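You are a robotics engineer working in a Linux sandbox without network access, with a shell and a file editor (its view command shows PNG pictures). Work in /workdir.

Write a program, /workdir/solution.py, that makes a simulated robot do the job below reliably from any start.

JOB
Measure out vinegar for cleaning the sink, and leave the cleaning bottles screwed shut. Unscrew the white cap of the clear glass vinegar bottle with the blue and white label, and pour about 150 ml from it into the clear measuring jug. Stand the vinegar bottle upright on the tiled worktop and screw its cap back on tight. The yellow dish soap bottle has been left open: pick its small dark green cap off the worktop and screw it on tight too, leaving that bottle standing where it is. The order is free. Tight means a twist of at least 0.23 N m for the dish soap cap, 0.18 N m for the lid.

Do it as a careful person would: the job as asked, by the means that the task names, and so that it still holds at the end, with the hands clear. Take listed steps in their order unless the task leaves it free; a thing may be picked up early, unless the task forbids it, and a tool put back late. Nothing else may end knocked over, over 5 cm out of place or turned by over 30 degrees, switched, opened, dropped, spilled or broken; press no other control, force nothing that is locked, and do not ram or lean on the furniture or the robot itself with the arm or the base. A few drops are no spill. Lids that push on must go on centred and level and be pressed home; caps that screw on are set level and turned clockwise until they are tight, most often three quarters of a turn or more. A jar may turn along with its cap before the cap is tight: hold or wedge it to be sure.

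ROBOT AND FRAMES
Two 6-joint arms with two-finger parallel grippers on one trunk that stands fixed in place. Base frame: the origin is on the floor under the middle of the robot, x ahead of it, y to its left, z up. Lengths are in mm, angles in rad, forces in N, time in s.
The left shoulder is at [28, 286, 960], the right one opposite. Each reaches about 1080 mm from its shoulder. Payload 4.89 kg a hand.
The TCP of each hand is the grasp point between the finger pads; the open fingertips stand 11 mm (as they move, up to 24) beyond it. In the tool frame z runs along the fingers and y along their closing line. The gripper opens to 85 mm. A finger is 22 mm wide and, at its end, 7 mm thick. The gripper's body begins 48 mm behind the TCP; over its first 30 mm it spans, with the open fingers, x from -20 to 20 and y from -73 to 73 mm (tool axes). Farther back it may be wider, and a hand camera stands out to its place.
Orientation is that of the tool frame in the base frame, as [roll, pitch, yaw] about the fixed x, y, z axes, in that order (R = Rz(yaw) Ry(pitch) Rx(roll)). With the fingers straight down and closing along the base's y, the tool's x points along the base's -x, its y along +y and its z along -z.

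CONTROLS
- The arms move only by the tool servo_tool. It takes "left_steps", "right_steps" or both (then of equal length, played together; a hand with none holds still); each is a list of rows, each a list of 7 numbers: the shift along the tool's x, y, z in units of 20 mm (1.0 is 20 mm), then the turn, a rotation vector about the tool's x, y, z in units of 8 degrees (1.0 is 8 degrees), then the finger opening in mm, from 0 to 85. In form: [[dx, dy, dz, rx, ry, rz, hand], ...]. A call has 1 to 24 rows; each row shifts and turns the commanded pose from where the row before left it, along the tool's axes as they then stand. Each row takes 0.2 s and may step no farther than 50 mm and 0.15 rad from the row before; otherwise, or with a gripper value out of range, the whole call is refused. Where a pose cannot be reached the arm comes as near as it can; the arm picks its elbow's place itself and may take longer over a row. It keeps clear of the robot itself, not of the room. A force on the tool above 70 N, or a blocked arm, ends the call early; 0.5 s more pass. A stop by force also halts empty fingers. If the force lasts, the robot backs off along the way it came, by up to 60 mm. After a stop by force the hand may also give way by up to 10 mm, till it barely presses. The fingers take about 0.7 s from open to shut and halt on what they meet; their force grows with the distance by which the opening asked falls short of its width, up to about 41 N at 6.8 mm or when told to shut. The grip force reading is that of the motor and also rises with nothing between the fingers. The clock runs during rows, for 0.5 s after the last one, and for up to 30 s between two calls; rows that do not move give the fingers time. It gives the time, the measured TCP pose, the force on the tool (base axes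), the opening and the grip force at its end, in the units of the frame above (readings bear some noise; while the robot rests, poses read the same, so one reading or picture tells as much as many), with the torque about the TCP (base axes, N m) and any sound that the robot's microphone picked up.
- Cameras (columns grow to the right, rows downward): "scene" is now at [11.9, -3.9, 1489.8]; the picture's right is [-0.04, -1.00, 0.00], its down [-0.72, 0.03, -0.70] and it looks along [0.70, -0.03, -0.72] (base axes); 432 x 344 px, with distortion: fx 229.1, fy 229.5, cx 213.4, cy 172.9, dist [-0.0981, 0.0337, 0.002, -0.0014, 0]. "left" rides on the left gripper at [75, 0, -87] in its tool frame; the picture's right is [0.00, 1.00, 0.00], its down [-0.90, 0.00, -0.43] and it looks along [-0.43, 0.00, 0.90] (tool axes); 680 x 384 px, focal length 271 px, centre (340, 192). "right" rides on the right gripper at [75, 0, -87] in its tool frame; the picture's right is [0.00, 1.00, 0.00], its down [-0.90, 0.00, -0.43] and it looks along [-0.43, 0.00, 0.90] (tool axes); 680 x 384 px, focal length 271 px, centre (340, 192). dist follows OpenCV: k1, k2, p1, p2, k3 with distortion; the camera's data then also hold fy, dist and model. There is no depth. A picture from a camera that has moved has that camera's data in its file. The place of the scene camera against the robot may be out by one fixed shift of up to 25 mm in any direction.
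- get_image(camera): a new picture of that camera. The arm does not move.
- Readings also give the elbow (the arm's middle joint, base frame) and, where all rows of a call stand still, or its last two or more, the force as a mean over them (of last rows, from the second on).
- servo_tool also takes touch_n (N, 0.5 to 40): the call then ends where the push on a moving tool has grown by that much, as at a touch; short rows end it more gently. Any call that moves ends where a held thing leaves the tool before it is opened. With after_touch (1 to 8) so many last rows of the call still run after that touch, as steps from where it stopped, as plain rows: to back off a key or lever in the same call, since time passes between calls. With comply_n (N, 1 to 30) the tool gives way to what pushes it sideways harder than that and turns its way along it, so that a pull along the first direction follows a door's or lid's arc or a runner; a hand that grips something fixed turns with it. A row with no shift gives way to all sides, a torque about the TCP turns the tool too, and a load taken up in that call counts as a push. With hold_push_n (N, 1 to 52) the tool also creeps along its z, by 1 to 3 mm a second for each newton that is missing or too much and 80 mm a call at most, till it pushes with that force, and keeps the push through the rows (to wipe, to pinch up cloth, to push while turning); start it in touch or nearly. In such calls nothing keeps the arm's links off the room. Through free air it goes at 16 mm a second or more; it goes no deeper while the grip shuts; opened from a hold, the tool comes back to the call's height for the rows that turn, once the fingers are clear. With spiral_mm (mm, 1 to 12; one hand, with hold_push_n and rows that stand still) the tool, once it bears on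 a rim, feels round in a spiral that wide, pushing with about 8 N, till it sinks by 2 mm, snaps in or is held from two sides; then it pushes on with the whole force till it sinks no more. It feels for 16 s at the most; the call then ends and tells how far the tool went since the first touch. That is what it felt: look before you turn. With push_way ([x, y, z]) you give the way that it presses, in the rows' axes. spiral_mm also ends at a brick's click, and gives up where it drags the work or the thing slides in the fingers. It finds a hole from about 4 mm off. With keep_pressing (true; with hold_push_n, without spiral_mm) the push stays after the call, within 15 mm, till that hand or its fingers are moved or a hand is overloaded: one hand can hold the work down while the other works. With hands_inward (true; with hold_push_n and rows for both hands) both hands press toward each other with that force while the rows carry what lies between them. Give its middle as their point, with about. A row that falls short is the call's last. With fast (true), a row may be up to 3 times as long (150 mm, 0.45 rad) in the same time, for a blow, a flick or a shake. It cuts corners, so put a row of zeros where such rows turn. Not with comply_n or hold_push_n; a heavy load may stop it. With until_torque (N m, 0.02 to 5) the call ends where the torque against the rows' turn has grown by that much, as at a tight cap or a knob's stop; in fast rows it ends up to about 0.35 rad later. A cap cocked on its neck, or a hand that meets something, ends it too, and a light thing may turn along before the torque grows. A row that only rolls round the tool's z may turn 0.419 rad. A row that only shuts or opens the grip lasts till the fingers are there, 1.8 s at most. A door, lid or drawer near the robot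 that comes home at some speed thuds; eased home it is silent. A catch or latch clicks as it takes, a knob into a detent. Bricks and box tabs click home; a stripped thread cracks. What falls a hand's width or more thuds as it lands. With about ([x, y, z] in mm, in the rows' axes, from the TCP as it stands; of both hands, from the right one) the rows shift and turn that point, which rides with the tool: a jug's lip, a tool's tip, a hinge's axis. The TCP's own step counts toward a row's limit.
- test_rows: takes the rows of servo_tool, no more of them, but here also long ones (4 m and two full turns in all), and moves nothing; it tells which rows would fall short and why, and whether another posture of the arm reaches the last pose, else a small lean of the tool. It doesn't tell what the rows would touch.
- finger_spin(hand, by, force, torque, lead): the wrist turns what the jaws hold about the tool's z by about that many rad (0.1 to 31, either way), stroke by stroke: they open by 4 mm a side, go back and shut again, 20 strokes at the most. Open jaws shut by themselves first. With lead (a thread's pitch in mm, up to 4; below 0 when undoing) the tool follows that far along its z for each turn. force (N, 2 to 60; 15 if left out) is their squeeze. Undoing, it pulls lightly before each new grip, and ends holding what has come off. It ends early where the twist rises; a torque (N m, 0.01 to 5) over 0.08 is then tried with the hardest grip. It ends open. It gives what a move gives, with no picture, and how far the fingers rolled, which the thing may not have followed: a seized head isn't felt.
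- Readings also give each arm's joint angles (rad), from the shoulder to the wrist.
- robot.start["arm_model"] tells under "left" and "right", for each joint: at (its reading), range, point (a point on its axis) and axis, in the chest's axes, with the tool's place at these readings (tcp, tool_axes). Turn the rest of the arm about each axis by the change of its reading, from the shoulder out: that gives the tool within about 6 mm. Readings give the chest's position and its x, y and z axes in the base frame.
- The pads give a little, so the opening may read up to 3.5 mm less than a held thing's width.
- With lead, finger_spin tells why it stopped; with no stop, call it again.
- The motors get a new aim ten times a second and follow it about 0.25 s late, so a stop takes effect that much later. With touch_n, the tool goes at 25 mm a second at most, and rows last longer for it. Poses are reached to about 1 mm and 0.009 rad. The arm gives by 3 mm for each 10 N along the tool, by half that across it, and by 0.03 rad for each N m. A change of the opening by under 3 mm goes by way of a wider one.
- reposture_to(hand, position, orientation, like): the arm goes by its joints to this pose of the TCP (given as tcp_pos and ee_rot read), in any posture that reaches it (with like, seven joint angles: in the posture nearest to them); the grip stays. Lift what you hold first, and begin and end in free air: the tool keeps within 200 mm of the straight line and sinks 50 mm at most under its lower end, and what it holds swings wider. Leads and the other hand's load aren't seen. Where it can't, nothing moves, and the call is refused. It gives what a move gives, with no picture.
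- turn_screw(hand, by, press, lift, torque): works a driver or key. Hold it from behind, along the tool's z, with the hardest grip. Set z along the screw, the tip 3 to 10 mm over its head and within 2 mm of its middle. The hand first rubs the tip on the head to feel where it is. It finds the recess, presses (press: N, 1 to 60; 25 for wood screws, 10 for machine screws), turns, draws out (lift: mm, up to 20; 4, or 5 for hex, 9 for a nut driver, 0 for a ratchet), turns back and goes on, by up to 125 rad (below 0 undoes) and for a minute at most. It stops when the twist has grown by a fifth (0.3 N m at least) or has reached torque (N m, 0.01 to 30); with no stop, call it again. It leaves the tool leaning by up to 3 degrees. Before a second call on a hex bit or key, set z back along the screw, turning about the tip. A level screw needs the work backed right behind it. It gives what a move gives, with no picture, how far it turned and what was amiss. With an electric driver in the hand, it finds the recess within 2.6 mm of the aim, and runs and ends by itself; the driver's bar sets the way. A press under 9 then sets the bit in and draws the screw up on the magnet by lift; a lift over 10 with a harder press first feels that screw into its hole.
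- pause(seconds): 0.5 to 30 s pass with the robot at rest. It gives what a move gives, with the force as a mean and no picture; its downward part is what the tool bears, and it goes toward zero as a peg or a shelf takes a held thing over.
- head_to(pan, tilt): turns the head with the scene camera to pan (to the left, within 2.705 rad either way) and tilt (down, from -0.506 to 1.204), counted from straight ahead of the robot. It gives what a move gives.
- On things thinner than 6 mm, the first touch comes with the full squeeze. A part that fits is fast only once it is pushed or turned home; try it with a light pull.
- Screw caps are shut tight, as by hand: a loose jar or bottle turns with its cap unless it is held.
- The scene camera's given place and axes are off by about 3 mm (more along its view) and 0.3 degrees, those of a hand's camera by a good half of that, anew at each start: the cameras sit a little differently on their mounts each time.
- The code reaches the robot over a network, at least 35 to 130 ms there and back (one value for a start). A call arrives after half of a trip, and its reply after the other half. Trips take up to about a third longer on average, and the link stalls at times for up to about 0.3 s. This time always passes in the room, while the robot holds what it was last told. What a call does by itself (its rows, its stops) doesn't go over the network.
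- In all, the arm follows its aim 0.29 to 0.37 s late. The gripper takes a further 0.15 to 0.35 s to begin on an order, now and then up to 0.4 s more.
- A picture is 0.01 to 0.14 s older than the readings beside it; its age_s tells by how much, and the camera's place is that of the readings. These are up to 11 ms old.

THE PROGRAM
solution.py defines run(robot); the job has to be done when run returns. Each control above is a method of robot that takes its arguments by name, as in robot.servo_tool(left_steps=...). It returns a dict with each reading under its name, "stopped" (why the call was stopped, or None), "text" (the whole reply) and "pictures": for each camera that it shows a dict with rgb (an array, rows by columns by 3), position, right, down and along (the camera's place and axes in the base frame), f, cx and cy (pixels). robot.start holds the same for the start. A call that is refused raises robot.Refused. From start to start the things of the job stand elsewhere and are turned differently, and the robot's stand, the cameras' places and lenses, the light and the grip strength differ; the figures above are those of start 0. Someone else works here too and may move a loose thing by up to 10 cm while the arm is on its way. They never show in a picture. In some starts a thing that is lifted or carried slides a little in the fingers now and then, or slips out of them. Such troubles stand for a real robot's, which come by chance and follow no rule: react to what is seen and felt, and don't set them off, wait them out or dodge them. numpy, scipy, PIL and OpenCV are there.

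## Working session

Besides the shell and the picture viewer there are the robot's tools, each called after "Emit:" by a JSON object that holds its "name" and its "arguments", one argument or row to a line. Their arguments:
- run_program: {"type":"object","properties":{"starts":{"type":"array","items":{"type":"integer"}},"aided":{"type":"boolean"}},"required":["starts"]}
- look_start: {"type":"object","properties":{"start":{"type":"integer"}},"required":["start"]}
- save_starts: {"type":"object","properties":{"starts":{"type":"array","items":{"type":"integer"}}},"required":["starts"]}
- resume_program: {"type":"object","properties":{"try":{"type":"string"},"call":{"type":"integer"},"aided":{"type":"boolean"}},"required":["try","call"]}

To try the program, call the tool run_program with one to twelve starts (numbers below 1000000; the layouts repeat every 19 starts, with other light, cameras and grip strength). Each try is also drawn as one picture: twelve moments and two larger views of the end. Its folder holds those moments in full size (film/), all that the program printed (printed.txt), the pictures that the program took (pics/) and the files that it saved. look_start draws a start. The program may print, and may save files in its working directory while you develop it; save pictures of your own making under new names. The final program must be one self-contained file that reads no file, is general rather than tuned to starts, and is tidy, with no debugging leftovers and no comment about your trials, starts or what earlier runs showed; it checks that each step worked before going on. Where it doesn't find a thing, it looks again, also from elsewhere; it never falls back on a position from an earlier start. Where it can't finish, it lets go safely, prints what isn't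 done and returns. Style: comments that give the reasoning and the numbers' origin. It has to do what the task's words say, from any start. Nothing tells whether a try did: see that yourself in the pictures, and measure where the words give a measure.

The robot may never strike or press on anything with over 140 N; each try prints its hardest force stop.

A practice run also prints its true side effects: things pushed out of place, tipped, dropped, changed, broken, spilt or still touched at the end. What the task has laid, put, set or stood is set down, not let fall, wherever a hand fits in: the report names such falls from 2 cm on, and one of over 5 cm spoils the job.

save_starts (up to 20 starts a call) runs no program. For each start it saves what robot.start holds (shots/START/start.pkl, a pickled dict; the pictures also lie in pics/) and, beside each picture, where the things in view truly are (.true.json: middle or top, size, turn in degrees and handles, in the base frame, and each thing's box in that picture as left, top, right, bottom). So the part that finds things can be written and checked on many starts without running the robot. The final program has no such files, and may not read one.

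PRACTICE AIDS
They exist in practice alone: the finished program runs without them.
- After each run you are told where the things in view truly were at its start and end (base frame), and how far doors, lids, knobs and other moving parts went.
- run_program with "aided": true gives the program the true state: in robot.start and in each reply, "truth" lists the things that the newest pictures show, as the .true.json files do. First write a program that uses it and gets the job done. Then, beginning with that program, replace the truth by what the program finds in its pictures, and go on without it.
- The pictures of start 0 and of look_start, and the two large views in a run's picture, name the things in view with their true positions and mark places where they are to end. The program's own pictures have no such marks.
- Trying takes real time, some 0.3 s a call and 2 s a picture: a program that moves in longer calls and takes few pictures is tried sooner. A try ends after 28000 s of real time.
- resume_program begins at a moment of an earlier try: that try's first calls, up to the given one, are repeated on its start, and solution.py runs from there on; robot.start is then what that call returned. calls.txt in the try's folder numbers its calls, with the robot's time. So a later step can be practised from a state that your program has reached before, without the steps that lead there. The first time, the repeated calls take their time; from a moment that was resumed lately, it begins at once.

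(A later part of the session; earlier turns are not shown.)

```bash
cd /workdir && sed -n 1000,1460p solution.py
```

```text
        hands.reposture(BOTTLE_HAND, self.resting_pose())
        self.move(BOTTLE_HAND, self.resting_pose())
        self.move(CAP_HAND, (np.array([room.front - 30, 60.0, 1300.0]), down_axes(0.0, 0.3)))
        views += [eyes.view(BOTTLE_HAND), eyes.view(CAP_HAND)]
        things = SOAP, VINEGAR, JUG, GREEN_CAP        # the plainest first: a place found is taken
        for thing in things:
            eyes.locate(thing, views)
        for thing in things:
            if thing not in room.places or (thing is JUG and room.handle is None):
                self.search(thing, views)

    def search(self, thing, earlier_views=(), lost_at=None):
        """Look for a thing with the cap hand: from two sides where it last was, then all along
        the worktop. Tells if it was found."""
        room = self.room
        last = room.places.get(thing, lost_at)
        spots = [] if last is None else [last] * 2
        spots += [(room.front + 150, y) for y in np.arange(room.left_end - 280, -500, -280)]
        views, stood = list(earlier_views), []
        for spot in spots:
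            if self.go_to_first([pose for pose in room.lookouts(spot, thing.width / 2, thing.height)
                                 if all(apart(pose[0], point) > 120 for point in stood)]):
                stood.append(self.hands.aim[CAP_HAND][0])
                views.append(self.eyes.view(CAP_HAND))
                self.eyes.nothing_moved(views[-1:], (thing, self.bottle))
                if any(self.eyes.locate(thing, views[-n:], anywhere=len(stood) > 1) for n in (3, 1)):
                    return True
        return False

    def find(self, thing):
        if not self.search(thing):
            raise Trouble(f"the {thing.name} is not to be found standing on the worktop")

    def confirm(self, thing, view):
        """(whether the view shows the thing, whether all is still as the plan had it)."""
        planned = self.room.places[thing]
        seen = self.eyes.locate(thing, [view])
        calm = self.eyes.nothing_moved([view], (thing,))
        return seen, seen and calm and apart(planned, self.room.places[thing]) < MOVED

    def look_at_top(self, last_roll):
        """Find the held bottle's top exactly. Gives (whether it is open, the last view).

        The two views are half a turn apart: their mean is free of the error of the camera's
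        mount, and their difference measures that error for later views.
        """
        views = []
        for roll in (last_roll - math.copysign(math.pi, last_roll), last_roll):
            point = above(self.room.places[self.bottle], self.bottle.height + LOOK_RISE)
            self.go(CAP_HAND, rolled_down(point, roll))
            views.append(self.eyes.view(CAP_HAND, masked=False))
        is_open, (first, second) = self.eyes.fit_top(self.bottle, views)
        self.room.places[self.bottle] = (first + second) / 2
        error = np.array([*(first - second) / 2, 0.0])
        views[-1].eye += error
        self.eyes.mount_error[CAP_HAND] += self.hands.pose(CAP_HAND)[1].T @ error
        return is_open, views[-1]

    # ------------------------------------------------------------------------ the bottle hand

    def grips(self, hand, thing):
        """Whether the opening fits a thing's width; the pads give by up to 3.5 mm."""
        return -4.5 < self.hands.width(hand) - thing.width < 2.5

    def hold(self, bottle):
        """Have a bottle stand in the hand; the vinegar is moved if the cap hand can't get at it."""
        if self.bottle is not bottle:
            self.release()
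            self.grasp(bottle)
            if bottle is VINEGAR and self.room.cap_hand_gap(self.room.places[VINEGAR], SPARE_REACH) < 0:
                self.lift()
        self.set_down()

    def grasp(self, bottle):
        """Grasp a standing bottle from the side, looking twice more on the way."""
        room = self.room
        seen = bottle in room.places
        for _ in range(5):
            if not seen:
                self.find(bottle)
            ways = room.side_grasps(bottle)
            if not ways:
                raise NoWay(f"there is no room to grasp the {bottle.name}")
            azimuth, self.dip = ways[0][2:]
            over, *lower = room.way_in(room.places[bottle], azimuth, self.dip)
            self.go(BOTTLE_HAND, over, then=lower)
            seen, as_planned = self.confirm(bottle, self.eyes.view(BOTTLE_HAND))
            if not as_planned or not self.eyes.nothing_moved([self.eyes.view(CAP_HAND)], (bottle,)):
                continue
            self.move(BOTTLE_HAND, room.way_in(room.places[bottle], azimuth, self.dip)[1], step=25)
            seen, as_planned = self.confirm(bottle, self.eyes.view(BOTTLE_HAND))
            if as_planned:
                _, stand_off, grasp = room.way_in(room.places[bottle], azimuth, self.dip)
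                poses = [stand_off] + between(stand_off, grasp, 10, 1) + [grasp] * 2
                self.bottle = bottle
                if self.hands.follow(BOTTLE_HAND, poses, touch_n=LIGHT_TOUCH):
                    raise Trouble(f"the hand met something on its way round the {bottle.name}")
                self.hands.grip(BOTTLE_HAND, 0)
                self.regrip()
                return
            self.move(BOTTLE_HAND, over)
        raise Trouble(f"the {bottle.name} is not where it was seen")

    def regrip(self):
        """Let the bottle settle flat on its foot between the fingers, and grip it again."""
        self.hands.grip(BOTTLE_HAND, self.bottle.width + 10)
        self.hands.grip(BOTTLE_HAND, 0)
        if not self.grips(BOTTLE_HAND, self.bottle):
            raise Trouble(f"the {self.bottle.name} is not in the hand")
        self.room.places[self.bottle] = self.hands.pose(BOTTLE_HAND)[0][:2]

    def release(self):
        """Let go of the bottle, back off the way the hand came in, and rest."""
        if self.bottle is None:
            return
        self.set_down()
        self.hands.grip(BOTTLE_HAND, 85)
        point, axes = self.hands.pose(BOTTLE_HAND)
        over, stand_off, _ = self.room.way_in(point, math.atan2(axes[1, 2], axes[0, 2]), self.dip)
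        stand_off[0][2] = max(stand_off[0][2], point[2])      # it is higher if the bottle has slipped down
        self.make_room([stand_off, over])
        self.move(BOTTLE_HAND, stand_off, step=15)
        self.bottle = None
        self.move(BOTTLE_HAND, over)
        self.go(BOTTLE_HAND, self.resting_pose())
        self.eyes.nothing_moved([self.eyes.view(BOTTLE_HAND)])

    def lift(self):
        """Take the held vinegar bottle off the worktop."""
        up = side_axes(0.0, self.dip)[2]
        self.taken_from = self.room.places.pop(VINEGAR)
        self.room.load[BOTTLE_HAND] = np.vstack([
            chain(up * (low - GRIP_HEIGHT), up * (high - GRIP_HEIGHT), radius, n)
            for low, high, radius, n in ((25, 135, 35, 4), (170, 220, 21, 3))])
        self.move(BOTTLE_HAND, shifted(self.hands.aim[BOTTLE_HAND], 20 * UP), step=5)

    def set_down(self):
        """Stand the vinegar bottle on the worktop, if it is in the air, and keep hold of it."""
        if self.taken_from is None:
            return
        place, azimuth = self.room.vinegar_place(self.taken_from, self.dip)
        standing = self.room.way_in(place, azimuth, self.dip)[2]
        self.go(BOTTLE_HAND, shifted(standing, 30 * UP))
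        # 8 N are the bottle's weight and a little more.
        if not self.hands.line(BOTTLE_HAND, shifted(standing, -15 * UP), step=2, touch_n=8):
            raise Trouble("the vinegar bottle did not meet the worktop")
        self.taken_from = self.room.load[BOTTLE_HAND] = None
        self.room.places[VINEGAR] = place
        self.regrip()

    # ------------------------------------------------------------------------ pouring

    def measure_vinegar(self):
        """Open the vinegar bottle, pour what still lacks into the jug and stand the bottle down."""
        if self.poured > WANTED_ML - TOLERANCE_ML:
            return
        hands, room = self.hands, self.room
        if JUG not in room.places:
            self.find(JUG)
        self.hold(VINEGAR)
        if self.cap is not WHITE_CAP:
            self.unscrew()
        self.lay_down(keep_free=[room.vinegar_place(room.places[VINEGAR], self.dip)[0]])
        self.find(JUG)
        self.step_aside()
        upright = side_axes(0.0, self.dip).T
        point, axes = hands.pose(BOTTLE_HAND)
        mouth = axes.T @ (above(room.places[VINEGAR], VINEGAR.height) - point)
        self.lift()
        self.weigh(30)
        for _ in range(5):
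            if self.poured > WANTED_ML - TOLERANCE_ML:
                self.set_down()
                return
            self.pour(mouth, upright)
        raise Trouble("the vinegar does not run")

    def bears_bottle(self, weight):
        """Even empty, the vinegar bottle would weigh more than 1.5 N."""
        return weight > 1.5 and self.grips(BOTTLE_HAND, VINEGAR)

    def weigh(self, seconds):
        """Update the amount poured from the weight that the bottle has lost."""
        weight = self.hands.weigh(BOTTLE_HAND, seconds)
        if not self.bears_bottle(weight):
            raise Trouble("the vinegar bottle has slipped from the hand")
        self.full_weight = self.full_weight or weight
        self.poured = (self.full_weight - weight) / NEWTONS_PER_ML

    def pour(self, mouth, upright):
        """Go over the jug and, if it is still there, tilt the bottle step by step, weighing it."""
        hands, room = self.hands, self.room
        jug = room.places[JUG]
        azimuth, side = room.pouring_way(mouth, upright)

        def tilting(start, end, step):
            tilts = np.linspace(start, end, 2 + int(abs(end - start) / step))
            return [room.pouring_pose(jug, azimuth, side, math.radians(t), mouth, upright) for t in tilts]

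        sweep = tilting(0, STEEPEST, 10)
        self.go(BOTTLE_HAND, sweep[0])
        self.find(JUG)
        if apart(jug, room.places[JUG]) > MOVED:
            return
        self.make_room(sweep)
        # At 6.5 N the vinegar stands at the label's top and reaches the lip at 85 degrees; the steps
        # begin 5 degrees short of that, and sooner for a fuller bottle.
        tilt = max(self.tilt - 0.5, 80.0 - 20 * max(0.0, self.full_weight - 6.5))
        try:
            stopped = hands.follow(BOTTLE_HAND, tilting(0, tilt, 4) + tilting(tilt, tilt, 1))
            self.eyes.nothing_moved([self.eyes.view(CAP_HAND)])
            while (not stopped and apart(jug, room.places[JUG]) <= MOVED
                   and self.poured < WANTED_ML - 5 and tilt < STEEPEST):
                # The surface in the level bottle, 110 square cm, lies 15 cm behind the lip, so a degree
                # more pours 30 ml. A degree for each 50 ml that lack comes up to the amount from below.
                running = self.poured > 30
                step = max(0.15, (WANTED_ML - self.poured) / 50) if running else 2.0
                stopped = hands.follow(BOTTLE_HAND, tilting(tilt, tilt + step, 1))
                tilt += step
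                self.tilt = max(self.tilt, tilt)
                if running:
                    hands.call("pause", seconds=8)      # the stream dies away
                self.weigh(25 if running else 5)
        finally:
            lean = math.degrees(math.acos(min(1.0, hands.aim[BOTTLE_HAND][1][2] @ upright[:, 2])))
            back = tilting(lean, 0, 4.5)
            hands.follow(BOTTLE_HAND, between(hands.aim[BOTTLE_HAND], back[0], 20, 0.1) + back[1:])
        if stopped:
            raise Trouble(f"the {BOTTLE_HAND} arm was stopped: {stopped}")
        self.weigh(30)

    # ------------------------------------------------------------------------ the cap hand

    def grip_cap(self, cap, pose):
        """Go down round a cap by touch and grip it."""
        if self.hands.line(CAP_HAND, pose, step=5, touch_n=LIGHT_TOUCH + 1):
            raise Trouble(f"the fingers met something on their way round the {cap.name}")
        self.hands.centre(CAP_HAND, pose)
        self.hands.grip(CAP_HAND, 0)
        self.cap, self.room.load[CAP_HAND] = cap, np.array([[0.0, 0.0, 14.0, 20.0]])
        self.check_cap()
        self.room.places.pop(cap, None)

    def check_cap(self):
        if not self.grips(CAP_HAND, self.cap):
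            raise Trouble(f"the {self.cap.name} is not in the fingers")

    def open_cap_hand(self):
        self.hands.grip(CAP_HAND, CAP_OPENING)
        self.cap = self.room.load[CAP_HAND] = None

    def unscrew(self):
        """Take the cap off the held bottle, if it has it on, and keep it in the hand."""
        bottle = self.bottle
        self.hands.opening[CAP_HAND] = CAP_OPENING
        if self.look_at_top(-WOUND_UP)[0]:
            return
        # The pads then cover the cap but not the collar under it.
        self.grip_cap(bottle.cap, rolled_down(above(self.room.places[bottle], bottle.height + 6), -WOUND_UP))
        self.not_tight.add(bottle)
        for force in (40, 60, 60):
            if "come off" in self.hands.spin(CAP_HAND, by=-15, force=force, lead=-THREAD_PITCH):
                self.rise(bottle.height + LOOK_RISE)
                self.check_cap()
                return
        raise Trouble(f"the {bottle.cap.name} does not come off")

    def pick_up(self, cap):
        """Pick a cap off the worktop, looking twice more on the way.

        One that has fallen or been moved may have to be fetched from beside a thing, with the
        hand leaning away from it, or be turned over first.
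        """
        room = self.room
        seen = cap in room.places
        for _ in range(7):
            if not seen or room.way_down(room.places[cap], cap)[0] <= SAFE_GAP:
                self.release()          # the other arm hides it or is in the way
            if not seen:
                self.find(cap)
            for lean in (0.0, 0.6, -0.6, 0.9):
                gap, axes = room.way_down(room.places[cap], cap, lean)
                if gap > SAFE_GAP:
                    break
            else:
                raise NoWay(f"there is no room to pick up the {cap.name}")
            for height in (OVER_ALL, HOVER):
                self.go(CAP_HAND, (above(room.places[cap], height), axes), without=(cap,))
                view = self.eyes.view(CAP_HAND)
                seen, as_planned = self.confirm(cap, view)
                if not as_planned:
                    break
            else:
                upside_down = self.eyes.upside_down(cap, view)
                if not (upside_down and self.turn_over(cap)):
                    self.grip_cap(cap, (above(room.places[cap], skimming_height(axes)), axes))
                    self.rise(HOVER)
                    self.check_cap()
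                    if not upside_down and not lean:
                        return
                    self.lay_down(for_turning=upside_down)
        raise Trouble(f"the {cap.name} cannot be picked up")

    def turn_over(self, cap):
        """Tip a cap onto its side and from there onto its rim. Tells if there was room for that."""
        self.release()
        yaw = self.room.turning_yaw(self.room.places[cap], cap)
        if yaw is None:
            return False
        flat, on_side = cap.height / 2, cap.width / 2
        first, second = (self.room.quarter_turn(self.room.places[cap], yaw, heights)
                         for heights in ((flat, on_side), (on_side, flat)))
        self.go(CAP_HAND, shifted(first[0], 40 * UP), without=(cap,))
        # While the hand swings back, its fingers stay close by the cap, so that it can't roll off.
        for way_there, turn in (([], first), (second[-2:0:-1], second)):
            for poses, opening in ((way_there + turn[:1], 0), (turn[1:], cap.width + 8)):
                if self.hands.follow(CAP_HAND, poses[:-1]) or self.hands.line(CAP_HAND, poses[-1], step=4):
                    raise Trouble(f"the hand was stopped while it turned the {cap.name} over")
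                self.hands.grip(CAP_HAND, opening)
        self.open_cap_hand()
        self.rise(HOVER)
        return True

    def lay_down(self, keep_free=(), for_turning=False):
        """Set the held cap, if there is one, on a free spot of the worktop."""
        cap = self.cap
        if cap is None:
            return
        lean = round(math.asin(self.hands.aim[CAP_HAND][1][2, 0]), 1)
        place, axes = self.room.cap_place(cap, lean, keep_free, for_turning)
        self.go(CAP_HAND, (above(place, 45), axes))
        if not self.hands.line(CAP_HAND, (above(place, 10), axes), step=2, touch_n=LIGHT_TOUCH):
            raise Trouble(f"the {cap.name} did not meet the worktop")
        self.check_cap()
        self.open_cap_hand()
        self.room.places[cap] = place
        self.rise(HOVER)

    def seat_cap(self):
        """Set the held cap over the held bottle's neck, down to the thread."""
        hands, bottle, cap = self.hands, self.bottle, self.cap
        is_open, view = self.look_at_top(WOUND_UP)
        self.check_cap()
        if not is_open:
            raise Trouble(f"the mouth of the {bottle.name} is not to be seen")
        on_rim = rolled_down(above(self.room.places[bottle], bottle.height + self.eyes.cap_reach(cap, view)), WOUND_UP)
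        self.move(CAP_HAND, shifted(on_rim, 7 * UP), step=15)
        hands.centre(CAP_HAND, shifted(on_rim, 7 * UP))
        if not hands.line(CAP_HAND, shifted(on_rim, -(cap.depth + 8) * UP), step=2, touch_n=LIGHT_TOUCH):
            raise Trouble(f"the {cap.name} did not meet the neck")
        # A cap that has caught on the rim is pressed; if that won't do, it feels round for the neck.
        for feeling in ({}, {}, {"spiral_mm": 6}):
            if hands.pose(CAP_HAND)[0][2] > on_rim[0][2] - cap.depth / 2:
                hands.follow(CAP_HAND, [hands.aim[CAP_HAND]] * 8, hold_push_n=8, **feeling)
        if hands.pose(CAP_HAND)[0][2] > on_rim[0][2] - 3:      # the picture gives the cap's edge to 3 mm
            raise Trouble(f"the {cap.name} does not go over the neck")

    def tighten_cap(self):
        """Turn the seated cap clockwise till it is tight, let go and see that it is on."""
        hands, bottle, cap = self.hands, self.bottle, self.cap
        # The first 5.3 rad, the joint's range, go in one grip, so that the fingers never open on a
        # loose cap. A twist of 0.15 N m is well over the thread's friction and short of tight.
        for _ in range(2):
            point, axes = hands.aim[CAP_HAND]
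            snug = hands.follow(CAP_HAND, [(point, rot(-UP * 0.14 * i) @ axes) for i in range(1, 20)],
                                hold_push_n=4, until_torque=0.15)
            if snug:
                break
        self.check_cap()
        if snug and WOUND_UP - hands.roll(CAP_HAND) < 2.0:
            raise Trouble(f"the {cap.name} jams after less than a third of a turn")
        if not snug and not self.cap_is_fast():
            raise Trouble(f"the thread of the {cap.name} has not taken")
        for _ in range(3):
            if "torque asked" in hands.spin(CAP_HAND, by=12, force=30, lead=THREAD_PITCH, torque=cap.torque):
                break
        else:
            raise Trouble(f"the {cap.name} does not come tight")
        self.open_cap_hand()
        self.rise(bottle.height + LOOK_RISE)
        if self.eyes.fit_top(bottle, [self.eyes.view(CAP_HAND, masked=False)])[0]:
            raise Trouble(f"the {bottle.name} is still open")
        self.not_tight.discard(bottle)

    def cap_is_fast(self):
        """Try the held cap with a light pull; one that is not fast ends lifted clear of the neck."""
        pose = self.hands.aim[CAP_HAND]
        fast = self.hands.line(CAP_HAND, shifted(pose, 20 * UP), step=2, touch_n=10)
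        if fast:
            self.hands.line(CAP_HAND, pose)
        return bool(fast)

    def shut(self, bottle):
        """Fetch a bottle's cap, screw it on tight and take both hands away."""
        if bottle not in self.not_tight:
            return
        if self.cap is not bottle.cap:
            self.lay_down()
            if bottle.cap not in self.room.places:      # after trouble, it may sit askew on the neck
                self.hold(bottle)
                self.unscrew()
        if self.cap is not bottle.cap:
            self.pick_up(bottle.cap)
        self.hold(bottle)
        self.seat_cap()
        self.tighten_cap()
        self.step_aside()
        self.release()

    # ------------------------------------------------------------------------ the whole

    def recover(self):
        """After trouble: the bottle stands, a cap is held only if it is free, and a lost one is sought."""
        cap, point = self.cap, self.hands.aim[CAP_HAND][0]
        if cap is None or not self.grips(CAP_HAND, cap) or self.cap_is_fast():
            self.open_cap_hand()
        if point[2] < TOP + OVER_ALL:
            self.rise(point[2] - TOP + 45)      # off a neck or the worktop
        if self.taken_from is not None and not self.bears_bottle(self.hands.weigh(BOTTLE_HAND, 1)):
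            self.taken_from = self.room.load[BOTTLE_HAND] = None
            self.room.places[VINEGAR] = self.hands.pose(BOTTLE_HAND)[0][:2]
        self.release()
        if cap is not self.cap:
            self.search(cap, lost_at=point[:2])

    def let_go(self):
        """Set down whatever is still held and take both hands clear."""
        self.recover()
        self.lay_down()
        self.step_aside()

    def attempt(self, task, tries):
        """Run a task, recovering before each further try. Tells if it came to its end."""
        for again in range(tries):
            try:
                if again:
                    self.recover()
                task()
                return True
            except (Trouble, self.robot.Refused) as trouble:
                print(f"Trouble: {trouble}")
        return False

    def run(self):
        if self.attempt(self.survey, 1):
            # The vinegar comes first, as it can then be stood out of the way to the soap bottle.
            for task in (self.measure_vinegar, lambda: self.shut(VINEGAR), lambda: self.shut(SOAP)):
                if not self.attempt(task, 3):
                    self.attempt(self.recover, 2)
            self.attempt(self.let_go, 2)
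        undone = [f"the {bottle.name} is not screwed shut" for bottle in self.not_tight]
        if abs(self.poured - WANTED_ML) > 2 * TOLERANCE_ML:
            undone.append(f"the jug has not got {WANTED_ML:.0f} ml of vinegar")
        undone += [f"the {thing.name} is still in the hand" for thing in (self.bottle, self.cap) if thing]
        print(f"Poured {self.poured:.0f} ml by weight.", "Not done: " + "; ".join(undone) if undone else "All done.")


def run(robot):
    Job(robot).run()
```

Emit:
{"name": "run_program", "arguments": {
  "starts": [150,151,152,153,154,155,156,157,158,159,160,161]
}}

```text
start 150: the program ran to its end; ended at 667 s after 191 calls; force stops 0; side effects: none; picture: runs/023_start150/film.png
truly, at the start (base frame, mm): vinegar bottle middle [596.0, 52.0, 1019.0], turned -77.0 degrees; measuring jug middle [535.0, -188.0, 975.0], turned 142.0 degrees; tiled worktop top [770.0, -30.0, 903.0], turned -90.0 degrees; dish soap bottle middle [622.0, 214.0, 996.0], turned 171.0 degrees; lid middle [596.0, 52.0, 1130.0], turned -77.0 degrees; dish soap cap middle [480.0, 200.0, 911.0], turned -90.0 degrees
truly, at the end (base frame, mm): vinegar bottle middle [600.0, 45.0, 1019.0], turned -63.0 degrees; measuring jug middle [535.0, -188.0, 975.0], turned 142.0 degrees; tiled worktop top [770.0, -30.0, 903.0], turned -90.0 degrees; dish soap bottle middle [623.0, 211.0, 996.0], turned 168.0 degrees; dish soap cap middle [623.0, 211.0, 1084.0], turned 161.0 degrees; kettle lid middle [796.0, 544.0, 1118.0], turned to -0.0 degrees (shut 0.0, open 82.0); kettle switch middle [722.0, 462.0, 941.0], turned to 0.0 degrees (shut 0.0, open 14.0); kettle middle [805.0, 517.0, 1017.0], turned -70.0 degrees; lid middle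 [600.0, 45.0, 1131.0], turned -38.0 degrees; kettle base middle [794.0, 547.0, 914.0], turned -70.0 degrees
truly, parts that move: kettle lid turns from 0 (shut) to 82 (open) degrees: -0 at the start, -0 to -0 on the way, -0 at the end; kettle switch turns from 0 (shut) to 14 (open) degrees: 0 at the start, 0 to 0 on the way, 0 at the end; food waste caddy lid turns from 0 (shut) to 108 (open) degrees: -0 at the start, -0 to -0 on the way, -0 at the end
Trouble: the thread of the white cap has not taken
Poured 150 ml by weight. All done.

start 151: the program ran to its end; ended at 833 s after 223 calls; force stops 0; side effects: none; picture: runs/023_start151/film.png
truly, at the start (base frame, mm): vinegar bottle middle [633.0, 171.0, 1019.0], turned -3.0 degrees; measuring jug middle [540.0, -132.0, 975.0], turned 25.0 degrees; tiled worktop top [820.0, 20.0, 903.0], turned -90.0 degrees; dish soap bottle middle [755.0, 200.0, 996.0], turned 148.0 degrees; lid middle [633.0, 171.0, 1130.0], turned -3.0 degrees; dish soap cap middle [530.0, 250.0, 911.0], turned -90.0 degrees
truly, at the end (base frame, mm): vinegar bottle middle [643.0, 325.0, 1019.0], turned 79.0 degrees; measuring jug middle [540.0, -132.0, 975.0], turned 25.0 degrees; tiled worktop top [820.0, 20.0, 903.0], turned -90.0 degrees; dish soap bottle middle [755.0, 199.0, 996.0], turned 148.0 degrees; lid middle [643.0, 325.0, 1131.0], turned 52.0 degrees; kettle lid middle [846.0, 594.0, 1118.0], turned to -0.0 degrees (shut 0.0, open 82.0); kettle switch middle [772.0, 512.0, 941.0], turned to 0.0 degrees (shut 0.0, open 14.0); dish soap cap middle [755.0, 199.0, 1084.0], turned 156.0 degrees; kettle middle [855.0, 567.0, 1017.0], turned -70.0 degrees; kettle base middle [844.0, 597.0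, 914.0], turned -70.0 degrees
truly, parts that move: kettle lid turns from 0 (shut) to 82 (open) degrees: -0 at the start, -0 to -0 on the way, -0 at the end; kettle switch turns from 0 (shut) to 14 (open) degrees: 0 at the start, 0 to 0 on the way, 0 at the end; food waste caddy lid turns from 0 (shut) to 108 (open) degrees: -0 at the start, -0 to -0 on the way, -0 at the end; left low cupboard door turns from 0 (shut) to 108 (open) degrees: 0 at the start, 0 to 0 on the way, 0 at the end
Trouble: the controller broke the call off; the robot may have moved
Poured 149 ml by weight. All done.

start 152: the program ran to its end; ended at 521 s after 155 calls; force stops 0; side effects: none; picture: runs/023_start152/film.png
truly, at the start (base frame, mm): vinegar bottle middle [594.0, -32.0, 1019.0], turned -110.0 degrees; measuring jug middle [591.0, -341.0, 975.0], turned -105.0 degrees; tiled worktop top [820.0, -30.0, 903.0], turned -90.0 degrees; dish soap bottle middle [751.0, 108.0, 996.0], turned 129.0 degrees; lid middle [594.0, -32.0, 1130.0], turned -110.0 degrees; dish soap cap middle [530.0, 200.0, 911.0], turned -90.0 degrees
truly, at the end (base frame, mm): vinegar bottle middle [650.0, 290.0, 1019.0], turned -73.0 degrees; measuring jug middle [591.0, -341.0, 975.0], turned -105.0 degrees; tiled worktop top [820.0, -30.0, 903.0], turned -90.0 degrees; dish soap bottle middle [750.0, 110.0, 996.0], turned 131.0 degrees; lid middle [650.0, 290.0, 1131.0], turned -16.0 degrees; kettle lid middle [846.0, 544.0, 1118.0], turned to -0.0 degrees (shut 0.0, open 82.0); kettle switch middle [772.0, 462.0, 941.0], turned to 0.0 degrees (shut 0.0, open 14.0); kettle middle [855.0, 517.0, 1017.0], turned -70.0 degrees; dish soap cap middle [750.0,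 110.0, 1084.0], turned 155.0 degrees; kettle base middle [844.0, 547.0, 914.0], turned -70.0 degrees
truly, parts that move: kettle switch turns from 0 (shut) to 14 (open) degrees: 0 at the start, 0 to 0 on the way, 0 at the end; kettle lid turns from 0 (shut) to 82 (open) degrees: -0 at the start, -0 to -0 on the way, -0 at the end; food waste caddy lid turns from 0 (shut) to 108 (open) degrees: -0 at the start, -0 to -0 on the way, -0 at the end; food waste caddy handle turns from -94 (shut) to 94 (open) degrees: -94 at the start, -94 to -94 on the way, -94 at the end
Poured 146 ml by weight. All done.

start 153: the program ran to its end; ended at 634 s after 173 calls; force stops 0; side effects: none; picture: runs/023_start153/film.png
truly, at the start (base frame, mm): vinegar bottle middle [610.0, 113.0, 1019.0], turned 57.0 degrees; measuring jug middle [560.0, -277.0, 975.0], turned -135.0 degrees; tiled worktop top [820.0, 20.0, 903.0], turned -90.0 degrees; dish soap bottle middle [761.0, 279.0, 996.0], turned -14.0 degrees; lid middle [610.0, 113.0, 1130.0], turned 57.0 degrees; dish soap cap middle [530.0, 250.0, 911.0], turned -90.0 degrees
truly, at the end (base frame, mm): vinegar bottle middle [539.0, 79.0, 1019.0], turned 56.0 degrees; measuring jug middle [560.0, -277.0, 975.0], turned -135.0 degrees; tiled worktop top [820.0, 20.0, 903.0], turned -90.0 degrees; dish soap bottle middle [765.0, 278.0, 996.0], turned -15.0 degrees; kettle lid middle [846.0, 594.0, 1118.0], turned to -0.0 degrees (shut 0.0, open 82.0); dish soap cap middle [765.0, 278.0, 1084.0], turned 161.0 degrees; kettle switch middle [772.0, 512.0, 941.0], turned to 0.0 degrees (shut 0.0, open 14.0); kettle middle [855.0, 567.0, 1017.0], turned -70.0 degrees; lid middle [539.0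, 79.0, 1131.0], turned 92.0 degrees; kettle base middle [844.0, 597.0, 914.0], turned -70.0 degrees
truly, parts that move: kettle lid turns from 0 (shut) to 82 (open) degrees: -0 at the start, -0 to -0 on the way, -0 at the end; kettle switch turns from 0 (shut) to 14 (open) degrees: 0 at the start, 0 to 0 on the way, 0 at the end; food waste caddy lid turns from 0 (shut) to 108 (open) degrees: -0 at the start, -0 to -0 on the way, -0 at the end
Poured 159 ml by weight. All done.

start 154: the program ran to its end; ended at 559 s after 164 calls; force stops 0; side effects: none; picture: runs/023_start154/film.png
truly, at the start (base frame, mm): vinegar bottle middle [634.0, 34.0, 1019.0], turned 138.0 degrees; measuring jug middle [580.0, -200.0, 975.0], turned -157.0 degrees; tiled worktop top [870.0, -30.0, 903.0], turned -90.0 degrees; dish soap bottle middle [660.0, 335.0, 996.0], turned 101.0 degrees; lid middle [634.0, 34.0, 1130.0], turned 138.0 degrees; dish soap cap middle [580.0, 200.0, 911.0], turned -90.0 degrees
truly, at the end (base frame, mm): vinegar bottle middle [634.0, 33.0, 1019.0], turned 152.0 degrees; measuring jug middle [580.0, -200.0, 975.0], turned -157.0 degrees; tiled worktop top [870.0, -30.0, 903.0], turned -90.0 degrees; dish soap bottle middle [660.0, 335.0, 996.0], turned 101.0 degrees; dish soap cap middle [660.0, 335.0, 1084.0], turned 171.0 degrees; kettle lid middle [896.0, 544.0, 1118.0], turned to -0.0 degrees (shut 0.0, open 82.0); kettle switch middle [822.0, 462.0, 941.0], turned to 0.0 degrees (shut 0.0, open 14.0); lid middle [634.0, 33.0, 1131.0], turned 171.0 degrees; kettle middle [905.0, 517.0, 1017.0], turned -70.0 degrees; kettle base middle [894.0, 547.0, 914.0], turned -70.0 degrees
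truly, parts that move: kettle lid turns from 0 (shut) to 82 (open) degrees: -0 at the start, -0 to -0 on the way, -0 at the end; kettle switch turns from 0 (shut) to 14 (open) degrees: 0 at the start, 0 to 0 on the way, 0 at the end; food waste caddy lid turns from 0 (shut) to 108 (open) degrees: -0 at the start, -0 to -0 on the way, -0 at the end
Poured 147 ml by weight. All done.

start 155: the program ran to its end; ended at 634 s after 186 calls; force stops 0; side effects: none; picture: runs/023_start155/film.png
truly, at the start (base frame, mm): vinegar bottle middle [508.0, -66.0, 1019.0], turned -142.0 degrees; measuring jug middle [490.0, -277.0, 975.0], turned 74.0 degrees; tiled worktop top [770.0, -80.0, 903.0], turned -90.0 degrees; dish soap bottle middle [612.0, 56.0, 996.0], turned -141.0 degrees; lid middle [508.0, -66.0, 1130.0], turned -142.0 degrees; dish soap cap middle [480.0, 150.0, 911.0], turned -90.0 degrees
truly, at the end (base frame, mm): vinegar bottle middle [590.0, 255.0, 1019.0], turned -139.0 degrees; measuring jug middle [490.0, -277.0, 975.0], turned 74.0 degrees; tiled worktop top [770.0, -80.0, 903.0], turned -90.0 degrees; dish soap bottle middle [614.0, 54.0, 996.0], turned -143.0 degrees; lid middle [590.0, 255.0, 1131.0], turned -69.0 degrees; kettle lid middle [796.0, 494.0, 1118.0], turned to -0.0 degrees (shut 0.0, open 82.0); kettle switch middle [722.0, 412.0, 941.0], turned to 0.0 degrees (shut 0.0, open 14.0); kettle middle [805.0, 467.0, 1017.0], turned -70.0 degrees; dish soap cap middle [614.0, 54.0, 1084.0], turned 148.0 degrees; kettle base middle [794.0, 497.0, 914.0], turned -70.0 degrees
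truly, parts that move: kettle switch turns from 0 (shut) to 14 (open) degrees: 0 at the start, 0 to 0 on the way, 0 at the end; kettle lid turns from 0 (shut) to 82 (open) degrees: -0 at the start, -0 to -0 on the way, -0 at the end; left low cupboard door turns from 0 (shut) to 108 (open) degrees: 0 at the start, 0 to 0 on the way, 0 at the end; food waste caddy lid turns from 0 (shut) to 108 (open) degrees: -0 at the start, -0 to -0 on the way, -0 at the end
Poured 154 ml by weight. All done.

start 156: the program ran to its end; ended at 531 s after 161 calls; force stops 0; side effects: none; picture: runs/023_start156/film.png
truly, at the start (base frame, mm): vinegar bottle middle [600.0, -49.0, 1019.0], turned 29.0 degrees; measuring jug middle [575.0, -340.0, 975.0], turned 67.0 degrees; tiled worktop top [820.0, -30.0, 903.0], turned -90.0 degrees; dish soap bottle middle [719.0, 195.0, 996.0], turned 125.0 degrees; lid middle [600.0, -49.0, 1130.0], turned 29.0 degrees; dish soap cap middle [530.0, 200.0, 911.0], turned -90.0 degrees
truly, at the end (base frame, mm): vinegar bottle middle [597.0, -51.0, 1019.0], turned 34.0 degrees; measuring jug middle [575.0, -340.0, 975.0], turned 67.0 degrees; tiled worktop top [820.0, -30.0, 903.0], turned -90.0 degrees; dish soap bottle middle [720.0, 194.0, 996.0], turned 124.0 degrees; kettle lid middle [846.0, 544.0, 1118.0], turned to -0.0 degrees (shut 0.0, open 82.0); dish soap cap middle [720.0, 194.0, 1084.0], turned 162.0 degrees; lid middle [597.0, -51.0, 1131.0], turned 65.0 degrees; kettle switch middle [772.0, 462.0, 941.0], turned to 0.0 degrees (shut 0.0, open 14.0); kettle middle [855.0, 517.0, 1017.0], turned -70.0 degrees; kettle base middle [844.0, 547.0, 914.0], turned -70.0 degrees
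truly, parts that move: kettle switch turns from 0 (shut) to 14 (open) degrees: 0 at the start, 0 to 0 on the way, 0 at the end; kettle lid turns from 0 (shut) to 82 (open) degrees: -0 at the start, -0 to -0 on the way, -0 at the end; food waste caddy lid turns from 0 (shut) to 108 (open) degrees: -0 at the start, -0 to -0 on the way, -0 at the end
Poured 142 ml by weight. All done.

start 157: the program ran to its end; ended at 567 s after 170 calls; force stops 0; side effects: none; picture: runs/023_start157/film.png
truly, at the start (base frame, mm): vinegar bottle middle [563.0, 29.0, 1019.0], turned 133.0 degrees; measuring jug middle [500.0, -349.0, 975.0], turned -103.0 degrees; tiled worktop top [770.0, -80.0, 903.0], turned -90.0 degrees; dish soap bottle middle [672.0, 68.0, 996.0], turned 97.0 degrees; lid middle [563.0, 29.0, 1130.0], turned 133.0 degrees; dish soap cap middle [480.0, 150.0, 911.0], turned -90.0 degrees
truly, at the end (base frame, mm): vinegar bottle middle [598.0, 252.0, 1019.0], turned 121.0 degrees; measuring jug middle [500.0, -349.0, 975.0], turned -103.0 degrees; tiled worktop top [770.0, -80.0, 903.0], turned -90.0 degrees; dish soap bottle middle [672.0, 69.0, 996.0], turned 98.0 degrees; lid middle [598.0, 252.0, 1131.0], turned -110.0 degrees; kettle lid middle [796.0, 494.0, 1118.0], turned to -0.0 degrees (shut 0.0, open 82.0); kettle switch middle [722.0, 412.0, 941.0], turned to 0.0 degrees (shut 0.0, open 14.0); kettle middle [805.0, 467.0, 1017.0], turned -70.0 degrees; dish soap cap middle [672.0, 69.0, 1084.0], turned 155.0 degrees; kettle base middle [794.0, 497.0, 914.0], turned -70.0 degrees
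truly, parts that move: kettle lid turns from 0 (shut) to 82 (open) degrees: -0 at the start, -0 to -0 on the way, -0 at the end; kettle switch turns from 0 (shut) to 14 (open) degrees: 0 at the start, 0 to 0 on the way, 0 at the end; left low cupboard door turns from 0 (shut) to 108 (open) degrees: 0 at the start, 0 to 0 on the way, 0 at the end; food waste caddy lid turns from 0 (shut) to 108 (open) degrees: -0 at the start, -0 to -0 on the way, -0 at the end
Poured 148 ml by weight. All done.

start 158: the program ran to its end; ended at 615 s after 172 calls; force stops 0; side effects: none; picture: runs/023_start158/film.png
truly, at the start (base frame, mm): vinegar bottle middle [514.0, -85.0, 1019.0], turned 104.0 degrees; measuring jug middle [486.0, -301.0, 975.0], turned -122.0 degrees; tiled worktop top [770.0, -30.0, 903.0], turned -90.0 degrees; dish soap bottle middle [656.0, 110.0, 996.0], turned -26.0 degrees; lid middle [514.0, -85.0, 1130.0], turned 104.0 degrees; dish soap cap middle [480.0, 200.0, 911.0], turned -90.0 degrees
truly, at the end (base frame, mm): vinegar bottle middle [556.0, -97.0, 1019.0], turned 92.0 degrees; measuring jug middle [486.0, -301.0, 975.0], turned -122.0 degrees; tiled worktop top [770.0, -30.0, 903.0], turned -90.0 degrees; dish soap bottle middle [657.0, 109.0, 996.0], turned -27.0 degrees; lid middle [556.0, -97.0, 1131.0], turned 152.0 degrees; kettle lid middle [796.0, 544.0, 1118.0], turned to -0.0 degrees (shut 0.0, open 82.0); kettle switch middle [722.0, 462.0, 941.0], turned to 0.0 degrees (shut 0.0, open 14.0); kettle middle [805.0, 517.0, 1017.0], turned -70.0 degrees; dish soap cap middle [657.0, 109.0, 1084.0], turned 154.0 degrees; kettle base middle [794.0, 547.0, 914.0], turned -70.0 degrees
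truly, parts that move: kettle switch turns from 0 (shut) to 14 (open) degrees: 0 at the start, 0 to 0 on the way, 0 at the end; kettle lid turns from 0 (shut) to 82 (open) degrees: -0 at the start, -0 to -0 on the way, -0 at the end; food waste caddy lid turns from 0 (shut) to 108 (open) degrees: -0 at the start, -0 to -0 on the way, -0 at the end
Poured 152 ml by weight. All done.

start 159: the program ran to its end; ended at 531 s after 162 calls; force stops 0; side effects: none; picture: runs/023_start159/film.png
truly, at the start (base frame, mm): vinegar bottle middle [627.0, 161.0, 1019.0], turned 174.0 degrees; measuring jug middle [572.0, -245.0, 975.0], turned -105.0 degrees; tiled worktop top [820.0, 20.0, 903.0], turned -90.0 degrees; dish soap bottle middle [679.0, 393.0, 996.0], turned -63.0 degrees; lid middle [627.0, 161.0, 1130.0], turned 174.0 degrees; dish soap cap middle [530.0, 250.0, 911.0], turned -90.0 degrees
truly, at the end (base frame, mm): vinegar bottle middle [643.0, 79.0, 1019.0], turned 171.0 degrees; measuring jug middle [572.0, -245.0, 975.0], turned -105.0 degrees; tiled worktop top [820.0, 20.0, 903.0], turned -90.0 degrees; dish soap bottle middle [682.0, 389.0, 996.0], turned -66.0 degrees; dish soap cap middle [682.0, 389.0, 1084.0], turned 170.0 degrees; kettle lid middle [846.0, 594.0, 1118.0], turned to -0.0 degrees (shut 0.0, open 82.0); kettle switch middle [772.0, 512.0, 941.0], turned to 0.0 degrees (shut 0.0, open 14.0); kettle middle [855.0, 567.0, 1017.0], turned -70.0 degrees; kettle base middle [844.0, 597.0, 914.0], turned -70.0 degrees; lid middle [643.0, 79.0, 1131.0], turned -158.0 degrees
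truly, parts that move: kettle lid turns from 0 (shut) to 82 (open) degrees: -0 at the start, -0 to -0 on the way, -0 at the end; kettle switch turns from 0 (shut) to 14 (open) degrees: 0 at the start, 0 to 0 on the way, 0 at the end; food waste caddy lid turns from 0 (shut) to 108 (open) degrees: -0 at the start, -0 to -0 on the way, -0 at the end
Poured 149 ml by weight. All done.

start 160: the program ran to its end; ended at 576 s after 167 calls; force stops 0; side effects: none; picture: runs/023_start160/film.png
truly, at the start (base frame, mm): vinegar bottle middle [505.0, 131.0, 1019.0], turned -51.0 degrees; measuring jug middle [458.0, -203.0, 975.0], turned -106.0 degrees; tiled worktop top [770.0, 20.0, 903.0], turned -90.0 degrees; dish soap bottle middle [631.0, 166.0, 996.0], turned -147.0 degrees; lid middle [505.0, 131.0, 1130.0], turned -51.0 degrees; dish soap cap middle [480.0, 250.0, 911.0], turned -90.0 degrees
truly, at the end (base frame, mm): vinegar bottle middle [591.0, 10.0, 1019.0], turned -69.0 degrees; measuring jug middle [458.0, -203.0, 975.0], turned -106.0 degrees; tiled worktop top [770.0, 20.0, 903.0], turned -90.0 degrees; dish soap bottle middle [631.0, 166.0, 996.0], turned -149.0 degrees; kettle lid middle [796.0, 594.0, 1118.0], turned to -0.0 degrees (shut 0.0, open 82.0); kettle switch middle [722.0, 512.0, 941.0], turned to 0.0 degrees (shut 0.0, open 14.0); dish soap cap middle [631.0, 166.0, 1084.0], turned 155.0 degrees; kettle middle [805.0, 567.0, 1017.0], turned -70.0 degrees; lid middle [591.0, 10.0, 1131.0], turned -18.0 degrees; kettle base middle [794.0, 597.0, 914.0], turned -70.0 degrees
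truly, parts that move: kettle lid turns from 0 (shut) to 82 (open) degrees: -0 at the start, -0 to -0 on the way, -0 at the end; kettle switch turns from 0 (shut) to 14 (open) degrees: 0 at the start, 0 to 0 on the way, 0 at the end; left low cupboard door turns from 0 (shut) to 108 (open) degrees: 0 at the start, 0 to 0 on the way, 0 at the end; food waste caddy lid turns from 0 (shut) to 108 (open) degrees: -0 at the start, -0 to -0 on the way, -0 at the end
Poured 151 ml by weight. All done.

start 161: the program ran to its end; ended at 522 s after 151 calls; force stops 0; side effects: none; picture: runs/023_start161/film.png
truly, at the start (base frame, mm): vinegar bottle middle [554.0, 16.0, 1019.0], turned 41.0 degrees; measuring jug middle [523.0, -327.0, 975.0], turned -2.0 degrees; tiled worktop top [770.0, 20.0, 903.0], turned -90.0 degrees; dish soap bottle middle [589.0, 337.0, 996.0], turned -105.0 degrees; lid middle [554.0, 16.0, 1130.0], turned 41.0 degrees; dish soap cap middle [480.0, 250.0, 911.0], turned -90.0 degrees
truly, at the end (base frame, mm): vinegar bottle middle [556.0, 15.0, 1019.0], turned 42.0 degrees; measuring jug middle [523.0, -327.0, 975.0], turned -2.0 degrees; tiled worktop top [770.0, 20.0, 903.0], turned -90.0 degrees; dish soap bottle middle [589.0, 336.0, 996.0], turned -104.0 degrees; dish soap cap middle [589.0, 336.0, 1084.0], turned 169.0 degrees; kettle lid middle [796.0, 594.0, 1118.0], turned to -0.0 degrees (shut 0.0, open 82.0); kettle switch middle [722.0, 512.0, 941.0], turned to 0.0 degrees (shut 0.0, open 14.0); lid middle [556.0, 15.0, 1131.0], turned 82.0 degrees; kettle middle [805.0, 567.0, 1017.0], turned -70.0 degrees; kettle base middle [794.0, 597.0, 914.0], turned -70.0 degrees
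truly, parts that move: kettle switch turns from 0 (shut) to 14 (open) degrees: 0 at the start, 0 to 0 on the way, 0 at the end; food waste caddy lid turns from 0 (shut) to 108 (open) degrees: -0 at the start, -0 to -0 on the way, -0 at the end; kettle lid turns from 0 (shut) to 82 (open) degrees: -0 at the start, -0 to -0 on the way, -0 at the end
Poured 144 ml by weight. All done.
```

```bash
cd /workdir && ls runs/023_start151 && cat runs/023_start151/calls.txt | cut -c1-170 | sed -n 1,230p
```

```text
calls.txt
film
film.png
pics
printed.txt
solution.py
1 1.9 s servo_tool
2 2.0 s get_image
3 4.2 s servo_tool
4 9.3 s reposture_to
5 10.7 s servo_tool
6 13.3 s servo_tool
7 13.4 s get_image
8 13.6 s get_image
9 27.4 s servo_tool
10 31.8 s servo_tool
11 31.9 s get_image
12 32.5 s get_image
13 35.7 s servo_tool
14 35.8 s get_image
15 42.1 s servo_tool
16 44.3 s servo_tool
17 45.3 s servo_tool
18 46.7 s servo_tool
19 47.7 s servo_tool
20 49.8 s servo_tool
21 50.8 s servo_tool
22 55.4 s servo_tool
23 55.5 s get_image
24 61.2 s servo_tool
25 63.6 s servo_tool
26 63.7 s get_image
27 67.8 s servo_tool
28 69.4 s servo_tool
29 70.4 s servo_tool
30 90.1 s finger_spin
31 92.3 s servo_tool
32 99.0 s servo_tool
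33 101.2 s servo_tool
34 104.6 s servo_tool
35 106.0 s servo_tool
36 107.0 s servo_tool
37 109.0 s servo_tool
38 114.7 s servo_tool
39 117.1 s servo_tool
40 117.2 s get_image
41 123.2 s servo_tool
42 124.4 s servo_tool
43 126.4 s servo_tool
44 157.0 s pause
45 160.7 s servo_tool
46 166.3 s servo_tool
47 167.5 s servo_tool
48 167.7 s get_image
49 173.6 s servo_tool
50 173.7 s get_image
51 175.6 s servo_tool
52 181.2 s pause
53 182.8 s servo_tool
54 188.5 s pause
55 190.1 s servo_tool
56 195.7 s pause
57 197.3 s servo_tool
58 205.9 s pause
59 234.9 s servo_tool
60 235.9 s servo_tool
61 236.9 s servo_tool
62 238.9 s servo_tool
63 240.6 s pause
64 246.5 s servo_tool
65 247.7 s servo_tool
66 252.1 s servo_tool
67 256.6 s servo_tool
68 258.0 s servo_tool
69 259.0 s servo_tool
70 261.3 s servo_tool
71 262.3 s servo_tool
72 263.9 s servo_tool
73 264.9 s servo_tool
74 267.7 s servo_tool
75 270.1 s servo_tool
76 274.9 s servo_tool
77 275.0 s get_image
78 278.3 s servo_tool
79 283.5 s servo_tool
80 283.7 s get_image
81 284.3 s get_image
82 287.5 s servo_tool
83 287.7 s get_image
84 294.0 s servo_tool
85 296.2 s servo_tool
86 297.2 s servo_tool
87 298.6 s servo_tool
88 299.6 s servo_tool
89 301.7 s servo_tool
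90 302.7 s servo_tool
91 305.5 s servo_tool
92 305.6 s get_image
93 311.2 s servo_tool
94 313.6 s servo_tool
95 313.9 s get_image
96 319.0 s servo_tool
97 319.1 s get_image
98 325.0 s servo_tool
99 326.6 s servo_tool
100 328.6 s servo_tool
101 359.2 s pause
102 363.7 s servo_tool
103 369.3 s servo_tool
104 370.5 s servo_tool
105 370.6 s get_image
106 376.6 s servo_tool
107 377.6 s servo_tool
108 377.7 s get_image
109 379.2 s servo_tool
110 387.9 s pause
111 413.5 s pause
112 414.7 s servo_tool
113 423.3 s pause
114 448.9 s pause
115 450.1 s servo_tool
116 458.8 s pause
117 484.4 s pause
118 485.6 s servo_tool
119 494.2 s pause
120 519.8 s pause
121 521.0 s servo_tool
122 529.6 s pause
123 555.2 s pause
124 560.4 s servo_tool
125 591.1 s pause
126 596.9 s servo_tool
127 598.1 s servo_tool
128 602.5 s servo_tool
129 607.0 s servo_tool
130 608.4 s servo_tool
131 609.4 s servo_tool
132 611.4 s servo_tool
133 612.4 s servo_tool
134 614.9 s servo_tool
135 615.0 s get_image
136 619.0 s servo_tool
137 619.1 s get_image
138 622.1 s servo_tool
139 623.5 s servo_tool
140 624.9 s servo_tool
141 626.3 s servo_tool
142 627.7 s servo_tool
143 629.9 s servo_tool
144 630.9 s servo_tool
145 632.7 s servo_tool
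146 637.3 s servo_tool
147 637.5 s get_image
148 643.1 s servo_tool
149 645.5 s servo_tool
150 645.6 s get_image
151 647.7 s servo_tool
152 649.1 s servo_tool
153 650.5 s servo_tool
154 651.9 s servo_tool
155 653.7 s servo_tool
156 656.1 s servo_tool
157 658.5 s servo_tool
158 669.2 s servo_tool
159 673.8 s servo_tool
160 677.4 s servo_tool
161 690.8 s finger_spin
162 692.2 s servo_tool
163 693.2 s servo_tool
164 695.6 s servo_tool
165 695.7 s get_image
166 701.4 s servo_tool
167 702.8 s servo_tool
168 703.8 s servo_tool
169 706.6 s servo_tool
170 709.0 s servo_tool
171 713.8 s servo_tool
172 713.9 s get_image
173 718.1 s servo_tool
174 718.2 s get_image
175 722.1 s servo_tool
176 722.2 s get_image
177 725.2 s servo_tool
178 726.6 s servo_tool
179 728.0 s servo_tool
180 729.6 s servo_tool
181 730.6 s servo_tool
182 732.4 s servo_tool
183 737.4 s servo_tool
184 742.1 s servo_tool
185 742.4 s get_image
186 742.9 s get_image
187 746.2 s servo_tool
188 746.3 s get_image
189 752.5 s servo_tool
190 754.8 s servo_tool
191 755.8 s servo_tool
192 757.1 s servo_tool
193 758.1 s servo_tool
194 760.2 s servo_tool
195 761.2 s servo_tool
196 766.6 s servo_tool
197 766.8 s get_image
198 772.4 s servo_tool
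199 774.8 s servo_tool
200 774.9 s get_image
201 776.8 s servo_tool
202 778.2 s servo_tool
203 780.2 s servo_tool
204 782.6 s servo_tool
205 787.2 s servo_tool
206 790.7 s servo_tool
207 803.5 s finger_spin
208 804.9 s servo_tool
209 805.9 s servo_tool
210 808.3 s servo_tool
211 808.4 s get_image
212 814.1 s servo_tool
213 815.5 s servo_tool
214 816.9 s servo_tool
215 817.9 s servo_tool
216 820.7 s servo_tool
217 823.1 s servo_tool
218 827.9 s servo_tool
219 828.0 s get_image
220 829.3 s servo_tool
221 830.3 s servo_tool
222 832.7 s servo_tool
```

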